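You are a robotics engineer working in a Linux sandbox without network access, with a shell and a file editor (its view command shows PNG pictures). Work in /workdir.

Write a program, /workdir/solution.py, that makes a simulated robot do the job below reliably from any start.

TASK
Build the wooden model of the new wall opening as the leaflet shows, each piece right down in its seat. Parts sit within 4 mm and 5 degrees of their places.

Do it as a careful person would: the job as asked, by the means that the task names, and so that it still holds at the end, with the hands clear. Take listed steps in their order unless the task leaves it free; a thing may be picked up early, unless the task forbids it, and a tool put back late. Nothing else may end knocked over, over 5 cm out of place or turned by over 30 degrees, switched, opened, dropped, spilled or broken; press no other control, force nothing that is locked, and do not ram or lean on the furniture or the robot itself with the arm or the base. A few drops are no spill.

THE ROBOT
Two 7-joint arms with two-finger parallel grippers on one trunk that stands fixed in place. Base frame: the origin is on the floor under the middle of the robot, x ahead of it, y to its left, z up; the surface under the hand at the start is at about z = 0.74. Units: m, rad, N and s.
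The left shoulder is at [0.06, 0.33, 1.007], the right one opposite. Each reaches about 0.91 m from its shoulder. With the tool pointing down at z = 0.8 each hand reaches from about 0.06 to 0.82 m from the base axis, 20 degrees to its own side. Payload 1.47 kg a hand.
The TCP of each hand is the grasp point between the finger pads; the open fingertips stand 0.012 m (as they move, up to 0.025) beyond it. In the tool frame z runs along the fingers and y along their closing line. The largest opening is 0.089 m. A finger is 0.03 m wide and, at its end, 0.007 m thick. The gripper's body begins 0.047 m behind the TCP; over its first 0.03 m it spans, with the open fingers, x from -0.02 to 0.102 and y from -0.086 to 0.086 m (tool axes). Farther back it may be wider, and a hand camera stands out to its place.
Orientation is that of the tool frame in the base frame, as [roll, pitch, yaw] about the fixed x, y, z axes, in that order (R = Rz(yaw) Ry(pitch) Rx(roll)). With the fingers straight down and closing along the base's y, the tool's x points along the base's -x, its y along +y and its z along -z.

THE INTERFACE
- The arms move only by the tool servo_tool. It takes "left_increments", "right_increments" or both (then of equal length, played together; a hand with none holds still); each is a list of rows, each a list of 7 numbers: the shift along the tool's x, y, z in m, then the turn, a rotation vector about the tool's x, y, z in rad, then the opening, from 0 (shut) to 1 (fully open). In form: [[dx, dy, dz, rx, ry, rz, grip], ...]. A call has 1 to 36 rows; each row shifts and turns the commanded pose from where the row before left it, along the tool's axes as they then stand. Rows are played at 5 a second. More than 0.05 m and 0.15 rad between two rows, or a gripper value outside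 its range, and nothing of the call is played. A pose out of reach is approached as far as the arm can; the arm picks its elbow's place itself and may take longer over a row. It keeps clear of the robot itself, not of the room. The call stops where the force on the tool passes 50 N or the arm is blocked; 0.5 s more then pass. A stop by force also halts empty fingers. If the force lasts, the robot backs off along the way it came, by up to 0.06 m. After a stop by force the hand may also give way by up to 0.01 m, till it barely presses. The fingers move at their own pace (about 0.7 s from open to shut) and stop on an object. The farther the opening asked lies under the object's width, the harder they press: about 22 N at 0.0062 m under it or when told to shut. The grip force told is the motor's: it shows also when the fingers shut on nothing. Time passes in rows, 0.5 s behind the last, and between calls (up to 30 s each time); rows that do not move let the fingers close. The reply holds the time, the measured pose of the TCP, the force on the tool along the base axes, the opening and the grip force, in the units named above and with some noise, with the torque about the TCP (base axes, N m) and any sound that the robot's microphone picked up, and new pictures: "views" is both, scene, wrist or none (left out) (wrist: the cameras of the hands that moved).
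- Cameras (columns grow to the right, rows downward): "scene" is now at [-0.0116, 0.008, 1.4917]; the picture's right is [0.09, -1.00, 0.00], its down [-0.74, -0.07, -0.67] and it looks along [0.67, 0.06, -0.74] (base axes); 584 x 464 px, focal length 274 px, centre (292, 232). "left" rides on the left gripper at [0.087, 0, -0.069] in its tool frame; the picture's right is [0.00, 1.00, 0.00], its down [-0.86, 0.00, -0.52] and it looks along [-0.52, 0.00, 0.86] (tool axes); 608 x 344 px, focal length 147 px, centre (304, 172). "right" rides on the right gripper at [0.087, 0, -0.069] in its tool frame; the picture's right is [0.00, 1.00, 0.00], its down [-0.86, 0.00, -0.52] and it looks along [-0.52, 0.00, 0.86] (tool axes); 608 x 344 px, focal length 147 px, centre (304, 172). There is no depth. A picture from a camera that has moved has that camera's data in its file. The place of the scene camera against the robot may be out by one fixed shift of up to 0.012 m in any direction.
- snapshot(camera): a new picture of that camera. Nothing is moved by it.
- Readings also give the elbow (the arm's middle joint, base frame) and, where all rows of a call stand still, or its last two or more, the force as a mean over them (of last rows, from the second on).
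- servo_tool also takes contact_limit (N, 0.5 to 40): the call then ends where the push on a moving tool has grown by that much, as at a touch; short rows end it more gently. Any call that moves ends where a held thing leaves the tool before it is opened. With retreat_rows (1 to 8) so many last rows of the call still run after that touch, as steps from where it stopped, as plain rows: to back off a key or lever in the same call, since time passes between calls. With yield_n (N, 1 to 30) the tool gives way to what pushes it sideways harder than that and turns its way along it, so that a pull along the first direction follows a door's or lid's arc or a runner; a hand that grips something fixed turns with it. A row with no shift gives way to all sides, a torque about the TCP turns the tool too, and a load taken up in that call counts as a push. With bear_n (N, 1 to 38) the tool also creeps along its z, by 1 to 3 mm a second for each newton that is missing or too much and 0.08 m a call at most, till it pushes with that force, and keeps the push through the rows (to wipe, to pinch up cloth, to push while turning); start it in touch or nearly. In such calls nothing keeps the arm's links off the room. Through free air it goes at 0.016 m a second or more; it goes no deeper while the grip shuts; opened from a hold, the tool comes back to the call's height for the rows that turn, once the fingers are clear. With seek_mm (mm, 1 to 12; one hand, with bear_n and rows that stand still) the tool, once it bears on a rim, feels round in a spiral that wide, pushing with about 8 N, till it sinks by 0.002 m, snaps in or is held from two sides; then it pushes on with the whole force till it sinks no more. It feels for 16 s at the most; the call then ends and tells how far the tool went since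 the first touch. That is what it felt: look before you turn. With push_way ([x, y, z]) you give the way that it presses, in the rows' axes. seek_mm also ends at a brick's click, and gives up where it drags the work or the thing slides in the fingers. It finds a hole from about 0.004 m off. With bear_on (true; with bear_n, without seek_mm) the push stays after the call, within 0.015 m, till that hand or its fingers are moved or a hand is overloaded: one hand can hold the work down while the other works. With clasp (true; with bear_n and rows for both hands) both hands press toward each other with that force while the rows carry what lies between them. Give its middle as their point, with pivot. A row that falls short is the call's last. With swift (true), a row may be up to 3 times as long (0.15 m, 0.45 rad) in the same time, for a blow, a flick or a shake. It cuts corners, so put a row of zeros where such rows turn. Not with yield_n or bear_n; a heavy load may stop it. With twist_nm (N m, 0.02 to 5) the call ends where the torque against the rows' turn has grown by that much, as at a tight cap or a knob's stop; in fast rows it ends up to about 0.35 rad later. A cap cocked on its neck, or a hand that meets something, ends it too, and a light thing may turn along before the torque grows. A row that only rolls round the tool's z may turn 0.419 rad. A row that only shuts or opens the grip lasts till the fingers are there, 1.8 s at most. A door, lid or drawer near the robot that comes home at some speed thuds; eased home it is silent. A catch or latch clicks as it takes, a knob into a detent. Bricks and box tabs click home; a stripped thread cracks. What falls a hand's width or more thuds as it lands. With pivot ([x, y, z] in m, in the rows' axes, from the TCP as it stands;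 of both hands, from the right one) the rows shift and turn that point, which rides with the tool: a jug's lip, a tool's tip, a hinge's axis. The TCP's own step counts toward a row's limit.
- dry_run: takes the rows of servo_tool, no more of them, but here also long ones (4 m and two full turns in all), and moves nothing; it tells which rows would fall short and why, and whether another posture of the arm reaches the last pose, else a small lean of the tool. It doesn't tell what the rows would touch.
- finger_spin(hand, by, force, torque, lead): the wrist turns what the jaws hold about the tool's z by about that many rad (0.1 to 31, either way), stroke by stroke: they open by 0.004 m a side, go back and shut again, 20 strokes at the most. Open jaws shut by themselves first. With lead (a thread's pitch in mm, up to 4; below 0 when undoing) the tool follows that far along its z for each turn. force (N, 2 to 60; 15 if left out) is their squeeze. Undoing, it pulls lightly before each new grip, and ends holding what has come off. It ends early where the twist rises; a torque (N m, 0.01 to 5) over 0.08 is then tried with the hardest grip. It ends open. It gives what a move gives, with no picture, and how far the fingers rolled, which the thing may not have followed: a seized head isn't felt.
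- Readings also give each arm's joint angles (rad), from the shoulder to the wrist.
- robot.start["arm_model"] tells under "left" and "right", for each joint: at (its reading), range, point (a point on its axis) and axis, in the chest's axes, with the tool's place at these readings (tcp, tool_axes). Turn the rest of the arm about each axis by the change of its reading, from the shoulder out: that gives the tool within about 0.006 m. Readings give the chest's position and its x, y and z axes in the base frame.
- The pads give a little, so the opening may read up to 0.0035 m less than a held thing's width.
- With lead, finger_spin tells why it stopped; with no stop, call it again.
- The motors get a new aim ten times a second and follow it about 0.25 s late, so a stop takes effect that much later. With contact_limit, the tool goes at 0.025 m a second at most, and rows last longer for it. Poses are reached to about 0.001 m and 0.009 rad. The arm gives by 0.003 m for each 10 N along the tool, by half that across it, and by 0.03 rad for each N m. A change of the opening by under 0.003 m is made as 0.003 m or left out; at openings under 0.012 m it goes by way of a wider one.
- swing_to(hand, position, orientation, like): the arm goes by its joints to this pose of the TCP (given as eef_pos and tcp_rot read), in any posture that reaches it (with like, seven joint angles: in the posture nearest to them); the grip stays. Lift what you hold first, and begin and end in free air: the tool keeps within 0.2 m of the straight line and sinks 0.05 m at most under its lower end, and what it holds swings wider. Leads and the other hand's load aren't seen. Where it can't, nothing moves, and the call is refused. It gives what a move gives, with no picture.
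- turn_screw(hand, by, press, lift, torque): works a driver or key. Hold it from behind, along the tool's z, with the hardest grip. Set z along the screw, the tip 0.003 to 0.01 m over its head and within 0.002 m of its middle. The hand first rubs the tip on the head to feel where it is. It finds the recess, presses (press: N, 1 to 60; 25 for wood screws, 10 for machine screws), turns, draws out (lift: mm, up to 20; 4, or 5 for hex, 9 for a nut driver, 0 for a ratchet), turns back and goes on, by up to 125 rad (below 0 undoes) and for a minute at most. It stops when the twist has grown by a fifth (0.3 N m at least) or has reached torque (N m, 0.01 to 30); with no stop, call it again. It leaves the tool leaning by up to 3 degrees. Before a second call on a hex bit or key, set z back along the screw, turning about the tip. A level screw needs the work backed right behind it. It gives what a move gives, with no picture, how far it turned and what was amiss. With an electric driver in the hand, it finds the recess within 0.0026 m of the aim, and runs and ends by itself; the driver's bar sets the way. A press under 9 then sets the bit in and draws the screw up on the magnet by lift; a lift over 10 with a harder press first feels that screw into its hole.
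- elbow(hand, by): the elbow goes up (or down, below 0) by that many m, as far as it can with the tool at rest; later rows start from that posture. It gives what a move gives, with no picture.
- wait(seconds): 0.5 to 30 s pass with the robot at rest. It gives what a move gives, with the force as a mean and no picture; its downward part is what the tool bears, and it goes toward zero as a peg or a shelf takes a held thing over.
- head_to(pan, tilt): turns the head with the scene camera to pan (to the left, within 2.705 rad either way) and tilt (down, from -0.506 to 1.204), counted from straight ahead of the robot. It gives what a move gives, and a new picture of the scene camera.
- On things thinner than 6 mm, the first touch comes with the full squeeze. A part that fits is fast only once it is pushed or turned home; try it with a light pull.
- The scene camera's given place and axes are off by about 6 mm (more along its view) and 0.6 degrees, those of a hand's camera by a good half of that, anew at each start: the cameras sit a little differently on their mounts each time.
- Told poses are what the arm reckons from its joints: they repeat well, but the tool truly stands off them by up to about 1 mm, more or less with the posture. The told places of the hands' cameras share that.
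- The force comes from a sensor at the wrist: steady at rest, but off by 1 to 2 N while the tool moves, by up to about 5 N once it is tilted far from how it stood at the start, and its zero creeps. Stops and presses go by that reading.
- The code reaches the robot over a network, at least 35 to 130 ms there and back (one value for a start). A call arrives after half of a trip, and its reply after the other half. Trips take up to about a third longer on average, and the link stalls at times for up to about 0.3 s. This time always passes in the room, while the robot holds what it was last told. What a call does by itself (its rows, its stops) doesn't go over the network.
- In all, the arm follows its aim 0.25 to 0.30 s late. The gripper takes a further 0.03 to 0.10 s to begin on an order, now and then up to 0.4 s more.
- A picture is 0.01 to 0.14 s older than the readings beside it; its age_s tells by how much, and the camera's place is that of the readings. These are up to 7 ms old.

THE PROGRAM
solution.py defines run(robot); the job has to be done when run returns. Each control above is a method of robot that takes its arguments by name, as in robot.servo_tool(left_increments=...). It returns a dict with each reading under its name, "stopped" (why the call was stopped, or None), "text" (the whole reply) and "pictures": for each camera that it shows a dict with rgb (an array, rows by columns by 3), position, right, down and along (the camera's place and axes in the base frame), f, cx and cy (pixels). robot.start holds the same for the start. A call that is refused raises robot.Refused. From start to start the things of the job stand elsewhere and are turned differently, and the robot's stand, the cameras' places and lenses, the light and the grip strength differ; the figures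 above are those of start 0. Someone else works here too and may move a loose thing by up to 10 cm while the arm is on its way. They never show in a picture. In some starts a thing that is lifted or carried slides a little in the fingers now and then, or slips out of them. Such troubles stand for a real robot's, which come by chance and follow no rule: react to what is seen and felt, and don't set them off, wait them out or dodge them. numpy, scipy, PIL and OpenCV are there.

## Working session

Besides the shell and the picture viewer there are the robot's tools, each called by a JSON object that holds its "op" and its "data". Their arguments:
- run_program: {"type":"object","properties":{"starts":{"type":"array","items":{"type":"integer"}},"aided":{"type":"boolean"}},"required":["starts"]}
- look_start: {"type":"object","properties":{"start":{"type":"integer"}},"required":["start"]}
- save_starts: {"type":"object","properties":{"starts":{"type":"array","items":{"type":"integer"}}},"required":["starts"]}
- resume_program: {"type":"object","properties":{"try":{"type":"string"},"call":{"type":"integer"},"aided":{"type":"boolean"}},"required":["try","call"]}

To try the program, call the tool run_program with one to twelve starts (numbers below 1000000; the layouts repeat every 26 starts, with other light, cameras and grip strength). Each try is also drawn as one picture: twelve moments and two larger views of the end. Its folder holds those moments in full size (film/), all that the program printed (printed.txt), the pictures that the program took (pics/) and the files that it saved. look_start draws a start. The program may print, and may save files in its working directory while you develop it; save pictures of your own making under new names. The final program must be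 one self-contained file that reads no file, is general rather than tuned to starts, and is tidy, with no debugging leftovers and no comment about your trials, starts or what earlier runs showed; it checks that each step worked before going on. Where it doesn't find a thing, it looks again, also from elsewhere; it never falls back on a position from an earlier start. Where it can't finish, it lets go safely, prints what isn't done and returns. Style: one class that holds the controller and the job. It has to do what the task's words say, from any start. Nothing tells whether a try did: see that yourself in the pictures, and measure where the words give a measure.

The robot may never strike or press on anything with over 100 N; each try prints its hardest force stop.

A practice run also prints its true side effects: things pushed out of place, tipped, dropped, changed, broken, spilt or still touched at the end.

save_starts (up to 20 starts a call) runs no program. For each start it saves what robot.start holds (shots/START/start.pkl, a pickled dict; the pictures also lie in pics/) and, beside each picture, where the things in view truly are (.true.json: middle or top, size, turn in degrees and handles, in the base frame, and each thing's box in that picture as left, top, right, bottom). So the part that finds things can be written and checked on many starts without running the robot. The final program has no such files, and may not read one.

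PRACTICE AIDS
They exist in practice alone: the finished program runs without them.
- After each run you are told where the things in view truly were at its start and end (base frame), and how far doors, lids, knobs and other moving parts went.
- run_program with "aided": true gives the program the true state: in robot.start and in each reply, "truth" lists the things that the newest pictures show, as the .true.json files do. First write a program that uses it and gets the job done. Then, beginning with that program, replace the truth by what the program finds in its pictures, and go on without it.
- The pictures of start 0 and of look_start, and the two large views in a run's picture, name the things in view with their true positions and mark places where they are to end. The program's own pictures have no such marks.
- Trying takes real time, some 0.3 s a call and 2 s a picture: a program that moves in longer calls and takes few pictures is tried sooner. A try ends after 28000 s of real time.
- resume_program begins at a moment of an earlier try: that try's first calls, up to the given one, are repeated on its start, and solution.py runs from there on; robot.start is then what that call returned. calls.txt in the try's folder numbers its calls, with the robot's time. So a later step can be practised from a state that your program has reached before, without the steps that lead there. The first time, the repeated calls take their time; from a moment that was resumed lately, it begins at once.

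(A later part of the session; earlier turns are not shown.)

```bash
cd /workdir && head -250 src/f_job.py
```

```text
    # ---- finding things

    def lookouts(self, hand):
        """Tool poses high over the bench; their differing headings also show how the camera sits on the hand."""
        side = SIDE[hand]
        return [tool_pose((x, y * side, z), heading * side, tilt) for x, y, z, heading, tilt in
                ((0.42, 0.27, 1.10, 0.0, 0.54), (0.74, 0.18, 1.10, -0.25, 0.6), (0.56, 0.04, 1.09, -1.9, 0.3), (0.50, 0.14, 1.09, 1.35, 0.3))]

    def view_from(self, hand, tool, slack=0.0):
        self.use(hand)
        self.travel(hand, tool, slack)
        return self.look(hand)

    def bench_views(self):
        return [self.view_from(hand, tool, slack=0.1) for hand in HANDS for tool in self.lookouts(hand)]

    def views_round(self, point, radius=0.15):
        """Pictures straight down from four sides of a point."""
        stops = []
        for offset in np.array([(-1, 0), (0, 1), (1, 0), (0, -1)]) * radius:
            x, y = np.clip(point[:2] + offset, (0.28, -0.6), (0.9, 0.6))
            hand = HANDS[int(y < 0 if abs(y) > 0.12 else point[1] < 0)]
            stops.append((hand, self.within_reach(hand, tool_pose((x - 0.04, y, 0.0), self.bearing(hand, (x, y)), 0.55), 1.07)))
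        return [self.view_from(hand, tool, slack=0.1) for hand, tool in sorted(stops, key=lambda stop: stop[0])]

    def survey(self):
        self.things = []
        for hand in HANDS:
            self.move(hand, raised(self.aim[hand], max(0.0, 1.12 - self.aim[hand][2, 3])))
        views = self.bench_views()
        if not self.take_stock(views) and not self.take_stock(views + self.views_round(np.array([0.6, -0.1]), 0.25)):
            raise Trouble("the model or the rack of studs can't be found")

    def take_stock(self, views):
        """Finds the things on the bench and how the cameras sit; tells whether the model and the rack are there."""
        self.things = []
        self.base = self.discover(views, "base", least=0.35)
        if self.base:
            self.fit(views, [self.base], ON_TABLE, (4, 3, 2), calibrate=True)
        self.rack = self.base and self.discover(views, "rack", least=0.45)
        if not self.rack:
            return False
        for kind in ("leaflet", "plate", "header") + ("joist",) * len(NOTCHES):
            self.discover(views, kind)
        self.fit(views, self.of_kind("base", "rack", "plate", "header", "joist"), ON_TABLE, (2, 2, 1.5, 1.5), calibrate=True)
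        self.tint = {hand: np.median([view.tint for view in views if view.hand == hand], axis=0) for hand in HANDS}
        xs, ys = np.arange(*BENCH[:2], 0.01), np.arange(*BENCH[2:], 0.01)
        bare = cv2.blur(self.plan_view(views, "table", 0.0, xs, ys, unseen=1.0), (3, 3))
        bare[:, :3] = bare[0] = bare[-1] = 0.0
        rows, columns = np.nonzero(bare[::2, ::2] < 0.3)
        balls = np.c_[xs[2 * columns], ys[2 * rows], np.full(len(rows), self.table), np.zeros(len(rows))]
        self.clutter = balls[self.gaps(balls, self.obstacles()) > 0.04, :2]
        self.note("survey", self.mount)
        return True

    def missing(self):
        return [kind for kind in SPECS for _ in range(sum(seat.kind == kind for seat in self.seats) - len(self.of_kind(kind)))]

    def hunt(self):
        """Looks for the pieces that are missing: round where one was last seen, then over the whole bench."""
        views, hint, self.last_seen = [], self.last_seen, None
        if hint is not None and self.missing():
            views = self.views_round(hint)
            self.find_missing(views, np.repeat(hint[:2], 2) + (-0.3, 0.3, -0.3, 0.3))
        if self.missing():
            views += self.bench_views()
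            self.find_missing(views, BENCH)
        for place in ((0.75, 0.25), (0.75, -0.25), (0.4, 0.35), (0.4, -0.35)):
            if self.missing():
                self.find_missing(self.views_round(np.array(place)), np.repeat(place, 2) + (-0.3, 0.3, -0.3, 0.3))

    def find_missing(self, views, area):
        for piece in self.loose():
            match, count = self.paint_match(views, piece)
            if count > 40 and match < 0.2:
                self.forget(piece)
        for kind in self.missing():
            piece = self.locate(views, kind, area)
            if piece and self.sits(piece, self.seat_frame(self.next_seat(kind))):
                self.seat_piece(piece, self.next_seat(kind))
            for slot in self.free_slots(kind) if piece else ():
                if self.sits(piece, self.frame(self.rack) @ slot):
                    piece.parent, piece.local = self.rack, slot

    def sits(self, piece, frame):
        """Whether a piece is at a frame, or turned from there in a way that makes no difference."""
        change = min((inverse(frame) @ self.frame(piece) @ turn for turn in symmetries(piece.kind)), key=lambda each: -each.trace())
        miss = apply(change, piece.shape.middle) - piece.shape.middle
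        self.note("sits", piece.kind, (miss * 1000).round(1), (rotvec(change[:3, :3]) * 1000).round(0))
        return np.linalg.norm(miss) < 0.004 and abs(miss[2]) < 0.003 and angle_between(change, np.eye(4)) < 0.07

    def seat_piece(self, piece, seat):
        piece.parent, piece.local, piece.seat, seat.piece = self.base, seat.local, seat, piece

    def find_again(self, thing, view):
        """Searches for a thing on the table in the picture at hand, then from all round."""
        if thing.kind in PATTERNS and not self.stray(thing) and self.search([view], thing, near=True, least=0.7):
            return
        if thing.kind in SPECS:
            self.lose(thing)
            return
        views = self.views_round(self.frame(thing)[:3, 3])
        if not self.search(views, thing, near=True, least=0.45) and not self.search(views + self.bench_views(), thing, least=0.45):
            raise Trouble("the %s can't be found" % thing.kind)

    def confirm(self, view, thing):
        """Refines the place of a thing that rests on something. If it is no longer there, finds it and gives False."""
        before, paint = thing.local, thing.kind in SPECS and not self.stray(thing)
        near, far = (self.settle([view], thing, before, reaches, paint=paint) for reaches in ((2, 1.5), (5, 4, 3, 2, 1.5)))
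        best = far if far.quality > near.quality + 0.05 else near
        self.note("confirm", thing.kind, near.quality, far.quality, (best.local - before)[:2, 3] * 1000, round(wrap(yaw_of(best.local) - yaw_of(before)) * 1000))
        found = best.quality > (0.55 if self.stray(thing) else 0.68)
        thing.local = best.local if found else before
        if not found:
            self.find_again(thing, view)
        return found

    def refine_seated(self, views, piece, play=1.0):
        """Fits a piece that stands in another, within the play that it has there."""
        leeway = np.array([5e-4, 5e-4, 3e-4, 0.01, 0.01, 0.02] if piece.kind in STUDS else [0.002, 0.002, 0.001, 0.01, 0.005, 0.01])
        before = piece.local
        result = self.fit(views, [piece], play * leeway)
        self.note("refine", piece.kind, *result, ((inverse(before) @ piece.local)[:3, 3] * 1000).round(1), (rotvec((inverse(before) @ piece.local)[:3, :3]) * 1000).round(0))
        return result

    def looks_seated(self, views, seat, least):
        """Whether a seat's piece is right down in it, unless the pictures clearly speak against that."""
        support, count = self.refine_seated(views, seat.piece, play=2.0)
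        result = (least - support) * count < 5 and (count < 30 or self.sits(seat.piece, self.seat_frame(seat)))
        seat.piece.local = seat.local
        return result

    def inspect(self, seats, point):
        """Looks at these seats from four sides of a point; a piece that isn't in its seat has to be found anew."""
        views = self.views_round(point)
        if not self.confirm(views[-1], self.base):
            views = self.views_round(self.frame(self.base)[:3, 3])
        self.fit(views, [self.base], ON_TABLE)
        wrong = [seat for seat in seats if not self.looks_seated(views, seat, 0.48)]
        for seat in wrong:
            self.lose(seat.piece)
        if wrong:
            raise Trouble("the %s is not down in its seat" % wrong[0].kind)

    # ---- handling

    def take(self, plan):
        """Picks a piece up. Gives False if it was not where the plan had it."""
        hand, piece, grip = plan.hand, plan.piece, plan.grip
        self.note("take", piece.kind, hand, plan.cost, math.acos(min(1, -self.pick_pose(piece, grip)[2, 2])), yaw_of(grip.swing), grip.tool[:3, 3])
        self.tried.append((hand, self.pick_pose(piece, grip)))
        self.use(hand)
        self.opening[hand] = grip.opening
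        hover = raised(self.pick_pose(piece, grip), 0.05)
        self.straighten(hand, hover)
        view = self.view_from(hand, hover)
        if not self.confirm(view, piece.parent or piece):
            return False
        if piece.parent:
            self.refine_seated([view], piece)
        self.close_on(hand, piece, grip, np.array([0.0, 0.0, 1.0]))
        self.tried.pop()
        stopped = self.move(hand, raised(self.aim[hand], 0.035), step=0.005, contact_limit=8)
        if stopped:
            raise Trouble("the %s did not come up: %s" % (piece.kind, stopped))
        return True

    def close_on(self, hand, piece, grip, side):
        """Comes at a piece from that side and shuts the fingers on it."""
        target = self.pick_pose(piece, grip)
        aim = self.aim[hand] @ inverse(self.tool(hand)) @ target
        if self.move(hand, shifted(aim, 0.045 * side), shifted(aim, 0.002 * side), step=0.005, contact_limit=6):
            self.move(hand, shifted(self.aim[hand], 0.001 * side))
        else:
            self.steer(hand, target, PADS[None], 0.002 if piece.parent is None else 0.0008)
        if distance(self.tool(hand), target) > 0.005:
            raise Trouble("the fingers met something")
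        self.set_fingers(hand, 0.0)
        self.note("shut", self.state[hand + "_opening"] * 1000, self.force(hand))
        if not (grip.width - 0.004 if grip.proper else 0.006) < self.state[hand + "_opening"] < grip.width + 0.004:
            if piece.parent not in HANDS:
                self.lose(piece)
            raise Trouble("the fingers missed the %s" % piece.kind)
        self.clasp(hand, piece, grip)

    def clasp(self, hand, piece, grip):
        """The pads square a piece and centre it between them."""
        local = inverse(self.tool(hand)) @ self.frame(piece)
        fitting = np.flatnonzero(np.abs(piece.shape.size - self.state[hand + "_opening"]) < 0.004)
        if len(fitting):
            across = max(local[:3, fitting].T, key=lambda axis: abs(axis[1]))
            local = turned(PADS, alignment(across, np.array([0.0, 1.0, 0.0]))) @ local
        sides = apply(local, piece.shape.corners)[:, 1]
        local[1, 3] -= (sides.max() + sides.min()) / 2
        piece.parent, piece.local, piece.proper, piece.misses = hand, local, grip.proper, 0

    def hand_over(self, plan):
        giver, taker, piece, grip = plan.giver, OTHER[plan.giver], plan.piece, plan.grip
        self.note("hand over", plan.cost, plan.tool[:3, 2:].T, grip.tool[:3, 3])
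        piece.local = piece.local @ plan.turn
        self.use(giver)
        self.travel(giver, plan.tool)
        self.opening[taker] = grip.opening
        self.travel(taker, self.pick_pose(piece, grip) @ pose((0.0, 0.0, -0.055)))
        before = piece.local
        seen = self.settle([self.look(taker)], piece, before, leeway=ANYHOW / 4, paint=False)
        self.note("seen", seen.quality, (inverse(before) @ piece.local)[:3, 3] * 1000, rotvec((inverse(before) @ piece.local)[:3, :3]) * 1000)
        if seen.quality < 0.5:
            piece.local = before
            raise Trouble("the %s is not in the %s hand as it should be" % (piece.kind, giver))
        self.close_on(taker, piece, grip, -self.tool(taker)[:3, 2])
        self.draw_back(giver)
        self.park(giver)

    def draw_back(self, hand):
        """Opens an empty hand a little and backs it out along its fingers."""
        if self.opening[hand] == 0:
            self.set_fingers(hand, self.state[hand + "_opening"] + PLACE_GAP)
        self.move(hand, self.aim[hand] @ pose((0.0, 0.0, -0.05)), step=0.005, contact_limit=10)

    def check_grip(self, hand, piece):
        """Shows a held piece to the other hand's camera, which sees from the side how it has turned and slid across its length."""
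        other, side, before = OTHER[hand], SIDE[hand], piece.local
        self.use(hand)
        self.travel(hand, tool_pose((0.43, 0.09 * side, 1.23), 0.0, 0.3), slack=0.03)
        self.travel(other, tool_pose((0.43, -0.09 * side, 1.17), side * math.pi / 2, 1.1), slack=0.03)
        view = self.look(other)
        self.park(other)
        turns = np.arange(-0.25, 0.26, 0.008 / np.abs(apply(before, piece.shape.corners) - PADS).max())
        slides = [pose((x, 0, z)) @ turned(PADS, (0, turn, 0)) for x in (-0.008, 0.0, 0.008) for z in (0.0, 0.008) for turn in turns]
        ways = [np.eye(4)] if piece.proper or piece.kind not in ("header", "plate") else rolls(piece.kind, math.pi / 2)
        fits = [self.settle([view], piece, slide @ before @ way, (4, 3, 2, 1.5), BETWEEN_PADS, paint=False) for slide in slides for way in ways]
        best = max(fits, key=lambda each: each.merit)
        axis = best.local[:3, piece.shape.along]
        along = (apply(best.local, piece.shape.middle) - apply(before, piece.shape.middle)) @ axis
        piece.local = shifted(best.local, -along * axis) if best.quality > 0.5 else before
        self.note("grip", best.quality, best.merit, round(along * 1000, 1), (apply(piece.local, self.key_points(piece)) - apply(before, self.key_points(piece))).round(4).ravel() * 1000, (rotvec((best.local @ inverse(before))[:3, :3]) * 1000).round(0))

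    def key_points(self, piece):
        """The points of a piece that meet its seat first."""
        if piece.kind in STUDS:
            return np.zeros((1, 3))
        end = np.eye(3)[piece.shape.along] * piece.shape.high
        return np.array([end, -end])

    def height_over(self, piece, goal):
        return self.frame(piece)[2, 3] - goal[2, 3]

    def lower(self, hand, piece, goal, level, force, aside=(0.0, 0.0, 0.0)):
        """Lowers a held piece to a level over its goal, or till it pushes with that force; gives the height left."""
```

```bash
cd /workdir && tail -n +251 src/f_job.py; cat dev.py
```

```text
        target = raised(shifted(self.aim[hand], aside), level - self.height_over(piece, goal))
        stopped = self.move(hand, target, step=0.00125, contact_limit=force)
        self.note("down", round(self.height_over(piece, goal) * 1000, 1), self.force(hand), bool(stopped))
        return self.height_over(piece, goal)

    def lift(self, hand, piece, goal, level):
        self.move(hand, raised(self.aim[hand], level - self.height_over(piece, goal)), step=0.004, contact_limit=12)

    def release(self, hand, piece):
        self.attach(piece, None, self.frame(piece))
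        self.set_fingers(hand, self.state[hand + "_opening"] + PLACE_GAP)
        self.move(hand, raised(self.aim[hand], 0.05), step=0.015)

    def put_down(self, hand, piece, frame):
        self.note("put down", frame[:3, 3])
        self.use(hand)
        self.travel(hand, raised(frame, 0.03) @ inverse(piece.local))
        if not self.move(hand, raised(frame, 0.005) @ inverse(piece.local), step=0.005, contact_limit=3.5):
            self.lower(hand, piece, frame, -0.002, 5)
        self.release(hand, piece)
        self.attach(piece, None, frame)
        self.rest(piece)
        if abs(piece.local[2, piece.shape.along]) > 0.02:
            self.lose(piece)
        else:
            self.confirm(self.look(hand), piece)

    def stow(self, piece, way=None):
        """Lays a piece elsewhere on the table. Gives False if it was not where it was thought to be."""
        plan = self.best_transfer(piece, [], far=True) if self.stray(piece) else self.plan_stowing(piece, way)
        if plan.cost == math.inf:
            raise Trouble("the %s is out of reach" % piece.kind)
        if not self.take(plan):
            return False
        self.put_down(plan.hand, piece, self.plan_laying(plan.hand, piece, way) if plan.goal is None else plan.goal)
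        return not self.missing()

    def pull(self, way):
        """Slides the model over the table by its wall, bearing part of its weight so that it doesn't tip."""
        plan = self.plan_pull(way)
        hand = plan.hand
        self.note("pull", hand, plan.cost, plan.grip[:3, 3], plan.roll, plan.stroke[-1])
        self.use(hand)
        self.opening[hand] = 0.06
        hover = raised(self.frame(self.base) @ plan.grip, 0.065)
        self.straighten(hand, hover)
        if not self.confirm(self.view_from(hand, hover), self.base):
            return
        if self.move(hand, self.frame(self.base) @ plan.grip, step=0.005, contact_limit=6):
            raise Trouble("the fingers met the wall")
        unloaded, start = self.force(hand)[2], self.tool(hand)
        self.set_fingers(hand, 0.0)
        for shift in [np.zeros(3)] * 3 + list(np.diff(plan.stroke, axis=0)):
            lift = np.clip(((4.0 if plan.roll else 8.5) - unloaded + self.force(hand)[2]) / 3000, -0.003, 0.003)
            stopped = self.move(hand, shifted(self.aim[hand], shift + (0.0, 0.0, lift)), step=0.007)
            self.note("  drag", self.force(hand), self.state[hand + "_torque"], self.state[hand + "_opening"] * 1000, (self.tool(hand) - start)[:3, 3] * 1000)
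            if stopped or np.linalg.norm(self.force(hand)[:2]) > 16:
                break
        self.base.local = shifted(self.base.local, (self.tool(hand) - start)[:3, 3] * (1, 1, 0))
        self.move(hand, raised(self.aim[hand], start[2, 3] - self.tool(hand)[2, 3]), step=0.002)
        self.set_fingers(hand, 0.06)
        self.move(hand, raised(self.aim[hand], 0.065), step=0.015)
        self.confirm(self.look(hand), self.base)

    def aim_frame(self, view, seat):
        """Where a piece is to go, given how the pieces that it meets really stand."""
        frame = self.seat_frame(seat)
        shifts = []
        for piece in [each.piece for each in self.seats if each.piece and each.kind == SPECS[seat.kind].meets]:
            nominal = piece.local
            support, _ = self.refine_seated([view], piece)
            point = piece.shape.high * (0, 0, 1) if piece.kind == "long" else apply(inverse(self.frame(self.base) @ nominal), frame[:3, 3])
            shifts += [apply(piece.local, point) - apply(nominal, point)] * (support > 0.5)
            piece.local = nominal
        x, y, _ = np.mean(shifts, axis=0) if shifts else np.zeros(3)
        if seat.kind == "joist":
            return frame @ flat_pose(x / 2, y / 2, 0.0, x / (2 * SHAPES["joist"].high[1]))
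        return frame @ pose((x, y, 0.0))

    def probe(self, hand, piece, goal, offset, level):
        """Lowers a piece from a level, this far beside its goal, gently till it has entered; gives the height at which it stops."""
        depth = SPECS[piece.kind].depth
        entry = raised(shifted(goal, goal[:3, :3] @ offset), level) @ inverse(piece.local)
        if not self.move(hand, self.aim[hand] @ inverse(self.tool(hand)) @ entry, step=0.004, contact_limit=5):
            self.steer(hand, entry, apply(piece.local, self.key_points(piece)))
        height = self.lower(hand, piece, goal, depth - 0.007, 5.5)
        if height > depth - 0.0015:
            return height
        upright = -0.5 * offset[1] * goal[:3, 1] * (piece.kind in STUDS)
        return self.lower(hand, piece, goal, -0.003, 10, upright)

    def feel_in(self, hand, piece, goal):
        """Tries the goal, then a little to each side of it; tells whether the piece is down."""
        depth, heights = SPECS[piece.kind].depth, []
        for offset in PROBES:
            heights.append(self.probe(hand, piece, goal, offset, max([depth] + heights) + 0.004))
            if heights[-1] < min(MOST_SLIDE, 0.35 * depth):
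                return True
            self.lift(hand, piece, goal, max([depth] + heights) + 0.009)
        # A piece that has slid down between the pads is home sooner than expected.
        home = min(MOST_SLIDE, 0.8 * depth)
        deepest = PROBES[np.argmax(np.array(heights) < min(heights) + 0.0015)]
        return min(heights) < home and self.probe(hand, piece, goal, deepest, max([depth] + heights) + 0.004) < home

    def insert(self, hand, piece, seat, frame):
        hover, flip = SPECS[piece.kind].depth + 0.022, inverse(self.seat_frame(seat)) @ frame
        view = self.view_from(hand, raised(frame, hover) @ inverse(piece.local))
        if not self.confirm(view, self.base):
            return
        if self.feel_in(hand, piece, self.aim_frame(view, seat) @ flip):
            self.release(hand, piece)
            self.seat_piece(piece, seat)
            self.check_seat(hand, seat)
        else:
            piece.misses += 1
            self.lift(hand, piece, frame, hover)

    def check_seat(self, hand, seat):
        """Looks from the side at the piece that the hand has just let go, and from all round if that leaves a doubt."""
        tool = self.aim[hand]
        sides = [self.within_reach(hand, shifted(tool, offset * tool[:3, 1]), max(tool[2, 3], 1.05)) for offset in (-0.12, 0.12)]
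        view = self.view_from(hand, min(sides, key=lambda side: self.posture(hand, side).stretch), slack=0.05)
        if not (self.confirm(view, self.base) and self.looks_seated([view], seat, 0.62)):
            self.inspect([seat], self.seat_frame(seat)[:3, 3])

    # ---- the job

    def arrange(self):
        """Does the next thing that brings the model and the pieces within easy reach; gives False if there is none."""
        choice = self.choose_stand()
        pieces = choice.cleared
        if choice.way is None:
            pieces = [each for each in self.rehearse(self.base.local)[1]
                      if not self.stray(each) and self.best_transfer(each, [], far=True).cost < math.inf]
        if all(self.stow(piece, choice.way) for piece in pieces) and choice.way is not None:
            self.pull(choice.way)
        return choice.way is not None

    def deal_with(self, hand, piece, seat):
        """Puts a held piece into the seat, or else into the other hand or onto the table, to be taken anew."""
        hopeful = piece.misses < (3 if piece.kind in STUDS else 1 + (not piece.proper))
        if hopeful and (piece.misses or not piece.proper):
            self.check_grip(hand, piece)
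        if hopeful and piece.proper and piece.kind == seat.kind:
            cost, frame = self.seating(hand, seat, inverse(piece.local), self.obstacles())
            if cost < math.inf:
                return self.insert(hand, piece, seat, frame)
        if hopeful and not piece.proper:
            plan = self.plan_handover(hand, piece, piece.local, self.state[hand + "_opening"])
            if plan.cost < math.inf:
                return self.hand_over(plan)
        return self.put_down(hand, piece, self.plan_laying(hand, piece))

    def advance(self, seat):
        """Does the next thing that brings a piece nearer to a seat."""
        for hand in HANDS:
            if self.held(hand):
                return self.deal_with(hand, self.held(hand), seat)
        if self.last_seen is not None or not self.spare(seat.kind):
            return self.hunt()
        for piece in self.loose():
            if self.stray(piece) and (piece.kind == seat.kind or piece.kind not in STUDS):
                plan = self.plan_rescue(piece)
                if plan.cost < math.inf:
                    return self.take(plan)
        if self.pulls_left > 0:
            self.pulls_left = self.pulls_left - 1 if self.arrange() else 0
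            return None
        plan = self.plan_for(seat)
        if plan.cost == math.inf:
            self.pulls_left = 3
            raise Trouble("no %s within reach" % seat.kind)
        return self.stow(plan.piece) if plan.goal is None else self.take(plan)

    def work(self):
        if self.rack is None:
            self.survey()
            self.hunt()
        for seat in self.seats:
            for _ in range(STEPS_PER_SEAT):
                if seat.piece is None:
                    self.advance(seat)
            if seat.piece is None:
                raise Trouble("the %s doesn't get to its seat" % seat.kind)
        self.inspect(self.seats, self.frame(self.base)[:3, 3])

    def recover(self):
        """Gets both hands clear of whatever they have met."""
        for hand in sorted(HANDS, key=lambda each: self.held(each) is not None):
            self.aim[hand] = self.tool(hand)
            if self.held(hand):
                self.held(hand).misses += 1
                self.move(hand, raised(self.aim[hand], 0.03), step=0.005, contact_limit=10)
            elif self.clearance(hand, [self.aim[hand]], self.load_balls(hand), self.obstacles(hands=[OTHER[hand]])) < 0.04:
                self.draw_back(hand)

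    def withdraw(self):
        """Lays down what a hand still holds and takes both hands out of the way."""
        for hand in HANDS:
            if self.held(hand):
                self.put_down(hand, self.held(hand), self.plan_laying(hand, self.held(hand)))
        for hand in HANDS:
            self.park(hand)

    def persist(self, task, tries):
        """Does a task, recovering from troubles; tells whether it got done."""
        for attempt in range(tries):
            try:
                if attempt:
                    self.recover()
                task()
                return True
            except (Trouble, self.robot.Refused) as trouble:
                print("Trouble: %s." % trouble)
                self.note("TROUBLE", trouble)
        return False

    def build(self):
        done = self.persist(self.work, PATIENCE)
        if not self.persist(self.withdraw, 3):
            print("Not done: the hands are not clear.")
        for seat in self.seats:
            if seat.piece is None:
                print("Not done: the %s at %+.0f mm from the model's middle." % (seat.kind, seat.local[0, 3] / MM))
        print("The model is built." if done else "The model is not finished.")


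def run(robot):
    Builder(robot).build()


# ---------------- development only ----------------
import pickle,time,sys,traceback,os
np.set_printoptions(precision=3,suppress=True,linewidth=200)
KIND={'model floor and wall':'base','long model stud':'long','model jack stud':'jack','short model stud':'short','model header':'header','model top plate':'plate','model joist':'joist'}
SEEN={}
class Dev(Builder):
    n=0;shots=0
    def note(self,*w):
        LOG.write('%4d %6.1f '%(self.n,self.state['time_s'])+' '.join(('%.2f'%x if isinstance(x,float) else str(x)) for x in w)+'\n');LOG.flush()
    def call(self,control,**a):
        self.n+=1;r=Builder.call(self,control,**a)
        if r['stopped']: self.note('STOP',r['stopped'].split('; the commanded')[0][:150].replace('the force on the tool changed by as much as was asked','touch'))
        extra={k:x for k,x in r.items() if not any(w in k for w in('eef','tcp_rot','force','torque','opening','joint','elbow','chest','head','time_s','stopped','text','pictures','truth'))}
        if extra: self.note('EXTRA',str(extra)[:300])
        for h in HANDS:
            if h+'_increments' in a and control!='dry_run': TRACE.write('%d %.1f %s rows%d %s q%s el%s F%s w%.1f g%.0f\n'%(self.n,r['time_s'],h[0],len(a[h+'_increments']),r[h+'_eef_pos'],r[h+'_joint angles'],r[h+'_elbow'],r[h+'_wrist_force'],r[h+'_opening']*1000,r[h+'_finger_force']));TRACE.flush()
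        return r
    def move(self,hand,*targets,**o):
        r=Builder.move(self,hand,*targets,**o)
        if r=='the arm fell short': self.note('SHORT',[t[:3,3].round(3).tolist() for t in targets[-5:]],self.tool(hand)[:3,3],self.state['text'][:400].replace('\n',' '))
        return r
    def look(self,hand):
        v=Builder.look(self,hand);self.shots+=1
        me={k:x for k,x in vars(self).items() if k not in('robot','views','recent')};me['state']={k:x for k,x in self.state.items() if k not in('pictures','text')}
        pic=self.state['pictures'][hand]
        pickle.dump((me,hand,dict(pic)),open('look%04d.pkl'%self.n,'wb'))
        for t in self.state.get('truth') or []:
            k=KIND.get(t['name']);c=np.array(t['centre'])
            L=[(np.linalg.norm(apply(self.frame(u),u.shape.middle)-c),u.number,u) for u in self.of_kind(k)]
            if L:
                d,_,u=min(L)
                if (d>.0028 or u.parent in HANDS) and (d,t['tilt'])!=SEEN.get(u.number) and not SEEN.update({u.number:(d,t['tilt'])}): self.note('   truth',k,u.number,'held' if u.parent in HANDS else '',((c-apply(self.frame(u),u.shape.middle))*1000).round(1),'tilt',t['tilt'],'dyaw %.1f'%((t['yaw']-math.degrees(yaw_of(self.frame(u)))+90)%180-90))
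        return v
    def survey(self):
        Builder.survey(self);E=[]
        for t in self.state.get('truth') or []:
            L=[np.array(t['centre'])[:2]-self.frame(u)[:2,3] for u in self.of_kind(KIND.get(t['name']))]
            if L: E.append(min(L,key=np.linalg.norm))
        if E: self.note('calibration',np.mean(E,0)*1000,np.std(E,0)*1000)
    def verdict(self):
        T=[]
        for tilt in (0.85,):
            for t in self.call('head_to',pan=0.0,tilt=tilt).get('truth') or []: T.append(t)
        B=[t for t in T if 'floor' in t['name']]
        if not B: return
        M=self.frame(self.base);out=[]
        for s in self.seats:
            c=apply(M@s.local,SHAPES[s.kind].middle)
            L=[(np.linalg.norm(t['centre']-c),i) for i,t in enumerate(T) if KIND.get(t['name'])==s.kind]
            out.append('%.0f/%d'%(min(L)[0]*1000,T[min(L)[1]]['tilt']) if L else '?')
        self.note('seat errors',*out)
def run(robot):
    global LOG,TRACE
    TRACE=open('trace.txt','w');LOG=open('log.txt','w');b=Dev(robot);t0=time.time()
    try: b.build()
    except Exception as e:
        LOG.write(traceback.format_exc());print('EXC',repr(e),traceback.format_exc().splitlines()[-3].strip()[:80])
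    try: b.verdict()
    except Exception as e: print(repr(e))
    print('real %.0f s, cpu %.0f, looks %d'%(time.time()-t0,time.process_time(),b.shots))
```

```bash
cd /workdir && cp -r src bak021 && grep -v -E "steer|route|  drag" runs/021_start48/log.txt | cut -c1-190 | awk 'NR<=60' ; echo ...; grep -c . runs/021_start48/log.txt; grep -E "TROUBLE|take|put down|pull|locate|SHORT" runs/021_start48/log.txt | cut -c1-170 | tail -70
```

```text
  20   50.4 search base 0.45 [ 0.664 -0.116] [0.227 0.288 0.446]
  20   50.4 search rack 0.86 [ 0.53  -0.298] [0.351 0.72  0.863]
  20   50.4 search leaflet 0.80 [0.746 0.38 ] [0.373 0.439 0.8  ]
  20   50.4 search plate 0.87 [0.376 0.035] [0.501 0.532 0.868]
  20   50.4 search header 0.93 [0.677 0.3  ] [0.455 0.557 0.928]
  20   50.4 search joist 0.93 [0.545 0.179] [0.782 0.835 0.933]
  20   50.4 search joist 0.93 [0.418 0.256] [0.782 0.835 0.929]
  20   50.4 search joist 0.94 [0.545 0.479] [0.782 0.835 0.936]
  20   50.4 search joist 0.92 [0.781 0.077] [0.782 0.835 0.919]
  20   50.4 search joist 0.84 [0.625 0.087] [0.622 0.782 0.835]
  20   50.4 search joist 0.78 [0.452 0.386] [0.539 0.622 0.782]
  20   50.4 survey {'left': array([-0.001, -0.002, -0.003,  0.   , -0.005, -0.004]), 'right': array([-0.001, -0.001,  0.003,  0.001, -0.001,  0.   ])}
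  20   50.4 calibration [-0.085 -1.021] [0.472 0.406]
  20   50.4 stand here 135.91 1
  20   50.4 stand [ 0.49  -0.105] 1 10.35 22.72
  20   50.4 stand [ 0.49 -0.07] 1 10.45 19.88
  20   50.4 stand [ 0.455 -0.105] 1 10.70 23.59
  20   50.4 stand [ 0.455 -0.07 ] 1 10.75 19.92
  20   50.4 stand [ 0.455 -0.035] 1 10.85 22.30
  20   50.4 stand [ 0.525 -0.105] 1 10.94 21.52
  20   50.4 take plate right 0.76 0.00 0.00 [0.    0.    0.028]
  22   86.3 confirm plate 0.96 0.96 [0.086 0.841] -1
  24   91.0 shut 32.00 [ 0.1  0.6 -0.3]
  25   93.1 put down [ 0.31 -0.44  0.74]
  28  104.4 STOP stopped in row 6 (right hand): touch
  28  104.4 down 0.10 [0.2 0.4 0.4] True
  31  107.7 confirm plate 0.94 0.94 [0.006 3.698] 1
  31  107.7 pull right 0.04 [0.    0.069 0.22 ] 0.00 [-0.176  0.047  0.   ]
  33  112.9 confirm base 0.89 0.89 [-0.102  0.383] 0
  50  137.1    truth base 1  [30.1 -4.4 -0.4] tilt 0 dyaw -1.2
  50  137.1 confirm base 0.43 0.44 [-0.143  0.711] -11
  50  137.1 search base 0.70 [ 0.493 -0.072] [0.428 0.542 0.608]
  58  153.3 search base 0.86 [ 0.523 -0.074] [0.151 0.325 0.86 ]
  58  153.3 stand here 13.28 1
  58  153.3 stand [ 0.49  -0.105] 0 5.98 18.50
  58  153.3 stand [ 0.455 -0.07 ] 0 6.21 15.76
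  58  153.3 stand [ 0.455 -0.105] 0 6.27 19.43
  58  153.3 stand [ 0.455 -0.035] 0 6.31 17.94
  58  153.3 stand [ 0.49  -0.035] 0 6.42 17.89
  58  153.3 stand [ 0.42 -0.07] 0 6.56 17.15
  58  153.3 take joist left 2.84 0.50 0.70 [0.    0.    0.032]
  63  177.4 confirm joist 0.38 0.38 [-0.133 -1.171] 0
  63  177.4 search joist 0.70 [0.781 0.077] [0.235 0.272 0.381]
  65  180.8    truth joist 20  [156.5 -12.2  -0.2] tilt 0 dyaw 85.6
  71  187.8 rod 0.09187476 [0.775 0.078 0.754] [-0.262 -0.961  0.087]
  71  187.8 locate joist 145.20 0.86 [0.781 0.076 0.75 ] [-0. -0.  1.] [-25.385  18.042  36.248 145.197]
  71  187.8 sits joist [-104.5 -182.8 -224.8] [   0.   -0. -127.]
  71  187.8 take jack right 1.26 0.50 0.00 [0.    0.    0.128]
  76  201.2 confirm rack 0.82 0.82 [-0.408  0.424] 3
  76  201.2 refine jack 0.38 57.00 [ 0. -0.  0.] [ 3. -3. -3.]
  78  205.1 shut 9.90 [0.  0.4 0. ]
  81  215.6    truth jack 5 held [ 0.2 -0.6  0.1] tilt 0 dyaw -0.5
  81  215.6 confirm base 0.95 0.96 [-0.387 -0.171] 0
  84  220.8 down 26.90 [0.1 0.7 0.2] False
  85  226.2 down 0.10 [-0.6 -1.7  7.3] False
  89  233.0 confirm base 0.79 0.79 [-0.117  0.764] 0
  89  233.0 refine jack 0.82 69.00 [-0.  -0.1 -0. ] [-6. -2. 41.]
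  89  233.0 sits jack [-0.1  0.3 -0. ] [-6. -2. 41.]
  89  233.0 take jack right 2.09 0.40 0.00 [0.    0.    0.128]
  93  240.6 confirm rack 0.94 0.94 [ 0.319 -0.243] -3
...
867
  20   50.4 take plate right 0.76 0.00 0.00 [0.    0.    0.028]
  25   93.1 put down [ 0.31 -0.44  0.74]
  31  107.7 pull right 0.04 [0.    0.069 0.22 ] 0.00 [-0.176  0.047  0.   ]
  58  153.3 take joist left 2.84 0.50 0.70 [0.    0.    0.032]
  71  187.8 locate joist 145.20 0.86 [0.781 0.076 0.75 ] [-0. -0.  1.] [-25.385  18.042  36.248 145.197]
  71  187.8 take jack right 1.26 0.50 0.00 [0.    0.    0.128]
  89  233.0 take jack right 2.09 0.40 0.00 [0.    0.    0.128]
 105  269.5 take long right 0.06 0.20 0.00 [0.    0.    0.198]
 119  302.3 take long right 0.09 0.20 0.00 [0.    0.    0.198]
 136  338.3 take header left 0.25 0.20 0.00 [0.   0.   0.03]
 152  378.5 take short right 0.82 0.10 0.00 [0.    0.    0.053]
 170  414.1 take short right 0.70 0.10 0.00 [0.    0.    0.053]
 187  444.4 take short right 0.89 0.20 0.00 [0.    0.    0.053]
 203  478.5 take long right 0.05 0.20 0.00 [0.    0.    0.198]
 218  512.2 take long right 0.19 0.40 0.00 [0.    0.    0.198]
 304  738.0 take plate right 0.41 0.20 0.00 [0.   0.   0.03]
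 321  775.0 take joist right 0.18 0.30 0.00 [0.    0.    0.031]
 508 1103.2 take joist right 0.29 0.30 0.00 [0.    0.    0.031]
 524 1139.0 take joist left 0.10 0.20 0.00 [0.   0.   0.03]
 540 1175.9 take joist left 0.09 0.20 0.00 [0.   0.   0.03]
 557 1208.7 take joist left 0.20 0.20 0.00 [0.   0.   0.03]
 573 1244.4 take joist left 3.09 0.60 0.70 [0.    0.    0.032]
 585 1268.4 locate joist -4.94 0.00 [ 0.387 -0.06   0.975] [-0.     0.003  1.   ] [-4.94]
    piece = self.locate(views, kind, area)
  File "solution.py", line 723, in locate
```

```bash
cd /workdir && grep -v -E "steer|route|  drag" runs/021_start48/log.txt | cut -c1-190 | awk '$1>=218 && $1<=345' | cut -c1-150 | head -120; echo ....; grep -v -E "steer|route|  drag" runs/021_start48/log.txt | cut -c1-190 | tail -50
```

```text
 218  512.2    truth short 8  [ 2.  -2.  -0.5] tilt 0 dyaw 0.5
 218  512.2    truth short 4  [ 2.7 -2.1 -0.5] tilt 0 dyaw -0.5
 218  512.2    truth short 3  [ 2.4 -2.5 -0.5] tilt 0 dyaw -0.5
 218  512.2    truth header 15  [ 2.4 -2.5 -0. ] tilt 0 dyaw -0.5
 218  512.2 confirm base 0.75 0.75 [-0.327  0.891] 0
 218  512.2 refine long 0.78 75.00 [-0.2 -0.3  0. ] [ 2. -2.  8.]
 218  512.2 sits long [-0.4 -0.5  0. ] [ 2. -2.  8.]
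 218  512.2 take long right 0.19 0.40 0.00 [0.    0.    0.198]
 222  518.8    truth jack 9  [ 0.2 -2.9 -0. ] tilt 0 dyaw -0.5
 222  518.8    truth short 8  [ 2.4 -2.9 -0.5] tilt 0 dyaw 0.5
 222  518.8    truth short 4  [ 3.  -3.  -0.5] tilt 0 dyaw -0.5
 222  518.8    truth short 3  [ 2.7 -3.4 -0.5] tilt 0 dyaw -0.5
 222  518.8    truth header 15  [ 2.7 -3.4  0. ] tilt 0 dyaw -0.5
 222  518.8 confirm rack 0.95 0.95 [0.001 0.228] 1
 222  518.8 refine long 0.72 59.00 [ 0.2 -0.   0. ] [ 2.  0. -3.]
 224  522.9 shut 9.90 [-0.2  0.   0.2]
 227  534.1    truth long 6 held [ 0.2  0.3 -1.6] tilt 0 dyaw -0.8
 227  534.1 confirm base 0.62 0.62 [ 0.617 -1.172] 0
 227  534.1 search base 0.70 [ 0.523 -0.073] [0.145 0.163 0.288]
 229  539.0    truth long 6 held [ 0.1  0.2 -1.9] tilt 9 dyaw -0.9
 231  542.7    truth long 6 held [ 0.9  0.5 -1.8] tilt 9 dyaw -0.7
 233  546.4    truth long 6 held [ 0.7 -0.1 -1.6] tilt 9 dyaw -0.2
 235  550.5    truth long 6 held [ 0.1 -0.1 -2.2] tilt 9 dyaw -0.3
 235  550.5 search base 0.81 [ 0.523 -0.074] [0.209 0.413 0.806]
 237  561.8    truth long 6 held [ 0.5 -0.5 -6.9] tilt 0 dyaw -0.8
 237  561.8    truth short 8  [ 2.2 -2.  -0.5] tilt 0 dyaw 0.5
 237  561.8    truth short 4  [ 2.8 -2.1 -0.5] tilt 0 dyaw -0.5
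 237  561.8    truth short 3  [ 2.5 -2.6 -0.5] tilt 0 dyaw -0.5
 237  561.8    truth header 15  [ 2.5 -2.6  0. ] tilt 0 dyaw -0.5
 237  561.8 confirm base 0.66 0.66 [ 0.465 -0.462] 0
 237  561.8 search base 0.70 [ 0.523 -0.074] [0.116 0.173 0.298]
 239  566.7    truth long 6 held [ 1.2  0.5 -6.3] tilt 9 dyaw -0.7
 241  570.4    truth long 6 held [ 0.8  0.1 -6.8] tilt 9 dyaw -0.5
 243  574.2    truth long 6 held [ 1.2  0.6 -6. ] tilt 9 dyaw -0.1
 245  578.3    truth long 6 held [ 1.2 -0.5 -6. ] tilt 9 dyaw -0.3
 245  578.3 search base 0.79 [ 0.523 -0.074] [0.166 0.402 0.792]
 247  588.0    truth long 6 held [ 0.8 -0.1 -6.8] tilt 0 dyaw -0.8
 247  588.0    truth short 8  [ 2.3 -1.9 -0.6] tilt 0 dyaw 0.5
 247  588.0    truth short 4  [ 2.9 -2.  -0.6] tilt 0 dyaw -0.5
 247  588.0    truth short 3  [ 2.6 -2.4 -0.6] tilt 0 dyaw -0.5
 247  588.0    truth header 15  [ 2.6 -2.4 -0.1] tilt 0 dyaw -0.5
 247  588.0 confirm base 0.65 0.65 [0.815 0.143] 0
 247  588.0 search base 0.70 [ 0.523 -0.074] [0.151 0.247 0.257]
 249  592.9    truth long 6 held [ 1.4  0.3 -5.9] tilt 9 dyaw -0.6
 251  596.6    truth long 6 held [ 0.8  0.5 -5.9] tilt 9 dyaw -0.5
 253  600.3    truth long 6 held [ 1.8 -0.1 -6.4] tilt 9 dyaw -0.1
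 255  604.6    truth long 6 held [ 1.   0.1 -6.3] tilt 9 dyaw -0.1
 255  604.6 search base 0.79 [ 0.523 -0.074] [0.151 0.412 0.791]
 257  614.2    truth long 6 held [ 0.1 -0.1 -5.9] tilt 0 dyaw -0.6
 257  614.2    truth short 8  [ 2.3 -1.8 -0.5] tilt 0 dyaw 0.5
 257  614.2    truth short 4  [ 2.9 -2.  -0.5] tilt 0 dyaw -0.5
 257  614.2    truth short 3  [ 2.6 -2.4 -0.5] tilt 0 dyaw -0.5
 257  614.2    truth header 15  [ 2.6 -2.4 -0. ] tilt 0 dyaw -0.5
 257  614.2 confirm base 0.66 0.66 [ 0.675 -0.302] -2
 257  614.2 search base 0.70 [ 0.523 -0.074] [0.165 0.22  0.258]
 259  619.2    truth long 6 held [ 0.6  0.5 -6.1] tilt 9 dyaw -0.5
 261  623.0    truth long 6 held [ 1.1  0.4 -5.8] tilt 9 dyaw -0.7
 263  626.7    truth long 6 held [ 0.3  0.1 -7.8] tilt 9 dyaw 0.1
 265  630.9    truth long 6 held [ 0.9  0.2 -7.7] tilt 9 dyaw -0.1
 265  630.9 search base 0.80 [ 0.523 -0.074] [0.169 0.335 0.795]
 267  642.1    truth long 6 held [-0.2 -1.2 -7.8] tilt 0 dyaw -0.5
 267  642.1    truth short 8  [ 2.3 -1.9 -0.4] tilt 0 dyaw 0.5
 267  642.1    truth short 4  [ 2.9 -2.  -0.4] tilt 0 dyaw -0.5
 267  642.1    truth short 3  [ 2.6 -2.5 -0.4] tilt 0 dyaw -0.5
 267  642.1    truth header 15  [ 2.6 -2.5  0.1] tilt 0 dyaw -0.5
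 267  642.1 confirm base 0.67 0.68 [ 0.133 -0.014] -1
 267  642.1 search base 0.70 [ 0.523 -0.074] [0.157 0.228 0.274]
 269  647.2    truth long 6 held [ 0.7  0.5 -7.5] tilt 8 dyaw -0.5
 271  650.9    truth long 6 held [ 1.2  0.3 -8.9] tilt 9 dyaw -0.4
 273  654.8    truth long 6 held [ 1.1 -0.2 -9.1] tilt 9 dyaw 0.0
 275  658.9    truth long 6 held [ 1.5 -0.1 -9.1] tilt 9 dyaw 0.0
 275  658.9 search base 0.80 [ 0.523 -0.074] [0.153 0.41  0.804]
 277  668.6    truth long 6 held [ 0.5 -0.3 -9.2] tilt 0 dyaw -0.7
 277  668.6    truth short 8  [ 2.2 -1.7 -0.6] tilt 0 dyaw 0.5
 277  668.6    truth short 4  [ 2.8 -1.8 -0.6] tilt 0 dyaw -0.5
 277  668.6    truth short 3  [ 2.5 -2.3 -0.6] tilt 0 dyaw -0.5
 277  668.6    truth header 15  [ 2.5 -2.3 -0.1] tilt 0 dyaw -0.5
 277  668.6 confirm base 0.67 0.67 [0.848 0.158] 0
 277  668.6 search base 0.70 [ 0.523 -0.074] [0.147 0.216 0.241]
 279  673.7    truth long 6 held [ 0.6  0.6 -9. ] tilt 9 dyaw -0.6
 281  677.6    truth long 6 held [ 0.8  0.7 -9.7] tilt 9 dyaw -0.3
 283  681.4    truth long 6 held [  0.2  -0.4 -11.6] tilt 8 dyaw -0.1
 285  685.5    truth long 6 held [  0.5   0.1 -11.8] tilt 8 dyaw -0.0
 285  685.5 search base 0.80 [ 0.523 -0.074] [0.165 0.42  0.804]
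 287  696.6    truth long 6 held [ -0.   -1.9 -12.3] tilt 0 dyaw -0.8
 287  696.6    truth short 8  [ 2.2 -1.9 -0.6] tilt 0 dyaw 0.5
 287  696.6    truth short 4  [ 2.8 -2.  -0.6] tilt 0 dyaw -0.5
 287  696.6    truth short 3  [ 2.5 -2.5 -0.6] tilt 0 dyaw -0.5
 287  696.6    truth header 15  [ 2.5 -2.5 -0.1] tilt 0 dyaw -0.5
 287  696.6 confirm base 0.66 0.66 [0.546 0.066] -1
 287  696.6 search base 0.70 [ 0.523 -0.074] [0.154 0.245 0.246]
 289  701.8    truth long 6 held [  0.7   0.4 -12.2] tilt 8 dyaw -0.7
 291  705.5    truth long 6 held [  0.9   0.3 -11.6] tilt 8 dyaw -0.4
 293  709.4    truth long 6 held [  1.   -0.1 -12.6] tilt 8 dyaw -0.9
 295  713.5    truth long 6 held [  0.5   0.1 -12.1] tilt 8 dyaw -0.4
 295  713.5 search base 0.81 [ 0.523 -0.074] [0.168 0.222 0.811]
 297  724.6    truth long 6 held [  0.1  -2.2 -11.7] tilt 1 dyaw -0.8
 297  724.6    truth short 8  [ 2.1 -1.8 -0.6] tilt 0 dyaw 0.5
 297  724.6    truth short 4  [ 2.7 -1.9 -0.6] tilt 0 dyaw -0.5
 297  724.6    truth short 3  [ 2.4 -2.3 -0.6] tilt 0 dyaw -0.5
 297  724.6    truth header 15  [ 2.4 -2.3 -0.1] tilt 0 dyaw -0.5
 297  724.6 confirm base 0.68 0.67 [0.493 0.05 ] 0
 299  728.5 down 26.50 [-0.4  0.1 -0.3] False
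 300  733.3 STOP stopped in row 21 (right hand): touch
 300  733.3 down 11.80 [-0.8  0.4  0.2] True
 304  738.0    truth short 4  [ 2.2 -2.  -0.6] tilt 0 dyaw -0.5
 304  738.0    truth short 3  [ 1.9 -2.4 -0.6] tilt 0 dyaw -0.5
 304  738.0    truth header 15  [ 1.9 -2.4 -0.1] tilt 0 dyaw -0.5
 304  738.0 confirm base 0.83 0.83 [-0.516 -0.053] -1
 304  738.0 refine long 0.79 75.00 [-0.3 -0.5  0. ] [-4.  0. 19.]
 304  738.0 sits long [-0.2 -0.1  0. ] [-4.  0. 19.]
 304  738.0 take plate right 0.41 0.20 0.00 [0.   0.   0.03]
 308  748.6    truth short 8  [ 2.1 -1.8 -0.6] tilt 0 dyaw 0.5
 308  748.6    truth short 4  [ 2.7 -1.9 -0.6] tilt 0 dyaw -0.5
 308  748.6    truth short 3  [ 2.4 -2.3 -0.6] tilt 0 dyaw -0.5
 308  748.6    truth header 15  [ 2.4 -2.3 -0.1] tilt 0 dyaw -0.5
 308  748.6 confirm plate 0.92 0.93 [-0.003 -0.435] -1
 310  753.3 shut 32.00 [0.1 0.3 0.2]
 313  761.5    truth plate 14 held [-1.1 -0.3 -0.3] tilt 0 dyaw -0.2
 313  761.5 confirm base 0.72 0.72 [-0.136 -0.093] 0
....
 561 1218.8 confirm joist 0.92 0.92 [ 0.128 -0.751] 1
 563 1222.8 shut 9.90 [-0.3  0.6  0. ]
 566 1232.5 confirm base 0.95 0.95 [-0.156 -0.173] 0
 566 1232.5 refine plate 0.88 118.00 [-0.5 -0.2  0.5] [ 1. -1.  1.]
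 568 1236.9 STOP stopped in row 10 (left hand): touch
 568 1236.9 down 10.60 [-0.2  0.1 -0.3] True
 569 1239.7 STOP stopped in row 11 (left hand): touch
 569 1239.7 down 4.80 [-0.8  0.4  0.1] True
 573 1244.4    truth short 4  [ 3.  -0.6 -0.9] tilt 0 dyaw -0.5
 573 1244.4    truth short 3  [ 2.7 -0.1 -0.9] tilt 0 dyaw -0.5
 573 1244.4 confirm base 0.91 0.91 [0.357 0.103] 0
 573 1244.4 refine joist 0.71 80.00 [-1.5 -1.1 -0.7] [-5. -5. -3.]
 573 1244.4 sits joist [-1.5 -1.  -0.7] [-5. -5. -3.]
 573 1244.4 take joist left 3.09 0.60 0.70 [0.    0.    0.032]
 577 1253.4    truth short 4  [ 2.7 -0.8 -0.9] tilt 0 dyaw -0.5
 577 1253.4 confirm joist 0.29 0.29 [-0.183 -0.208] -1
 577 1253.4 search joist 0.70 [0.781 0.076] [0.291]
 579 1258.3    truth joist 17  [ 124.4  169.8 -224.4] tilt 0 dyaw -7.5
 585 1268.4 locate joist -4.94 0.00 [ 0.387 -0.06   0.975] [-0.     0.003  1.   ] [-4.94]
 602 1312.4 rod 0.3202144 [0.238 0.499 0.858] [-0.503  0.574 -0.646]
 602 1312.4 rod 0.3078569 [0.267 0.466 0.894] [-0.511  0.575 -0.639]
 602 1312.4 rod 0.2680777 [0.312 0.421 0.944] [ 0.453 -0.605  0.655]
Traceback (most recent call last):
  File "solution.py", line 1805, in run
    try: b.build()
         ~~~~~~~^^
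  File "solution.py", line 1738, in build
    done = self.persist(self.work, PATIENCE)
  File "solution.py", line 1730, in persist
    task()
    ~~~~^^
  File "solution.py", line 1701, in work
    self.advance(seat)
    ~~~~~~~~~~~~^^^^^^
  File "solution.py", line 1679, in advance
    return self.hunt()
           ~~~~~~~~~^^
  File "solution.py", line 1336, in hunt
    self.find_missing(views, BENCH)
    ~~~~~~~~~~~~~~~~~^^^^^^^^^^^^^^
  File "solution.py", line 1347, in find_missing
    piece = self.locate(views, kind, area)
  File "solution.py", line 723, in locate
    fits.append(self.settle(views, piece, piece.local, (2, 1.5)))
                ~~~~~~~~~~~^^^^^^^^^^^^^^^^^^^^^^^^^^^^^^^^^^^^^
  File "solution.py", line 635, in settle
    quality *= math.sqrt(min(1.0, np.mean([match for match, spots in matches if spots] or [0.0]) / 0.7))
               ~~~~~~~~~^^^^^^^^^^^^^^^^^^^^^^^^^^^^^^^^^^^^^^^^^^^^^^^^^^^^^^^^^^^^^^^^^^^^^^^^^^^^^^^^
ValueError: math domain error
 603 1319.8 seat errors 0/0 1/0 0/0 1/1 2/0 2/0 3/0 3/0 1/0 1/0 1/0 1/0 1/0 1/0 54/0 108/0 162/0
```

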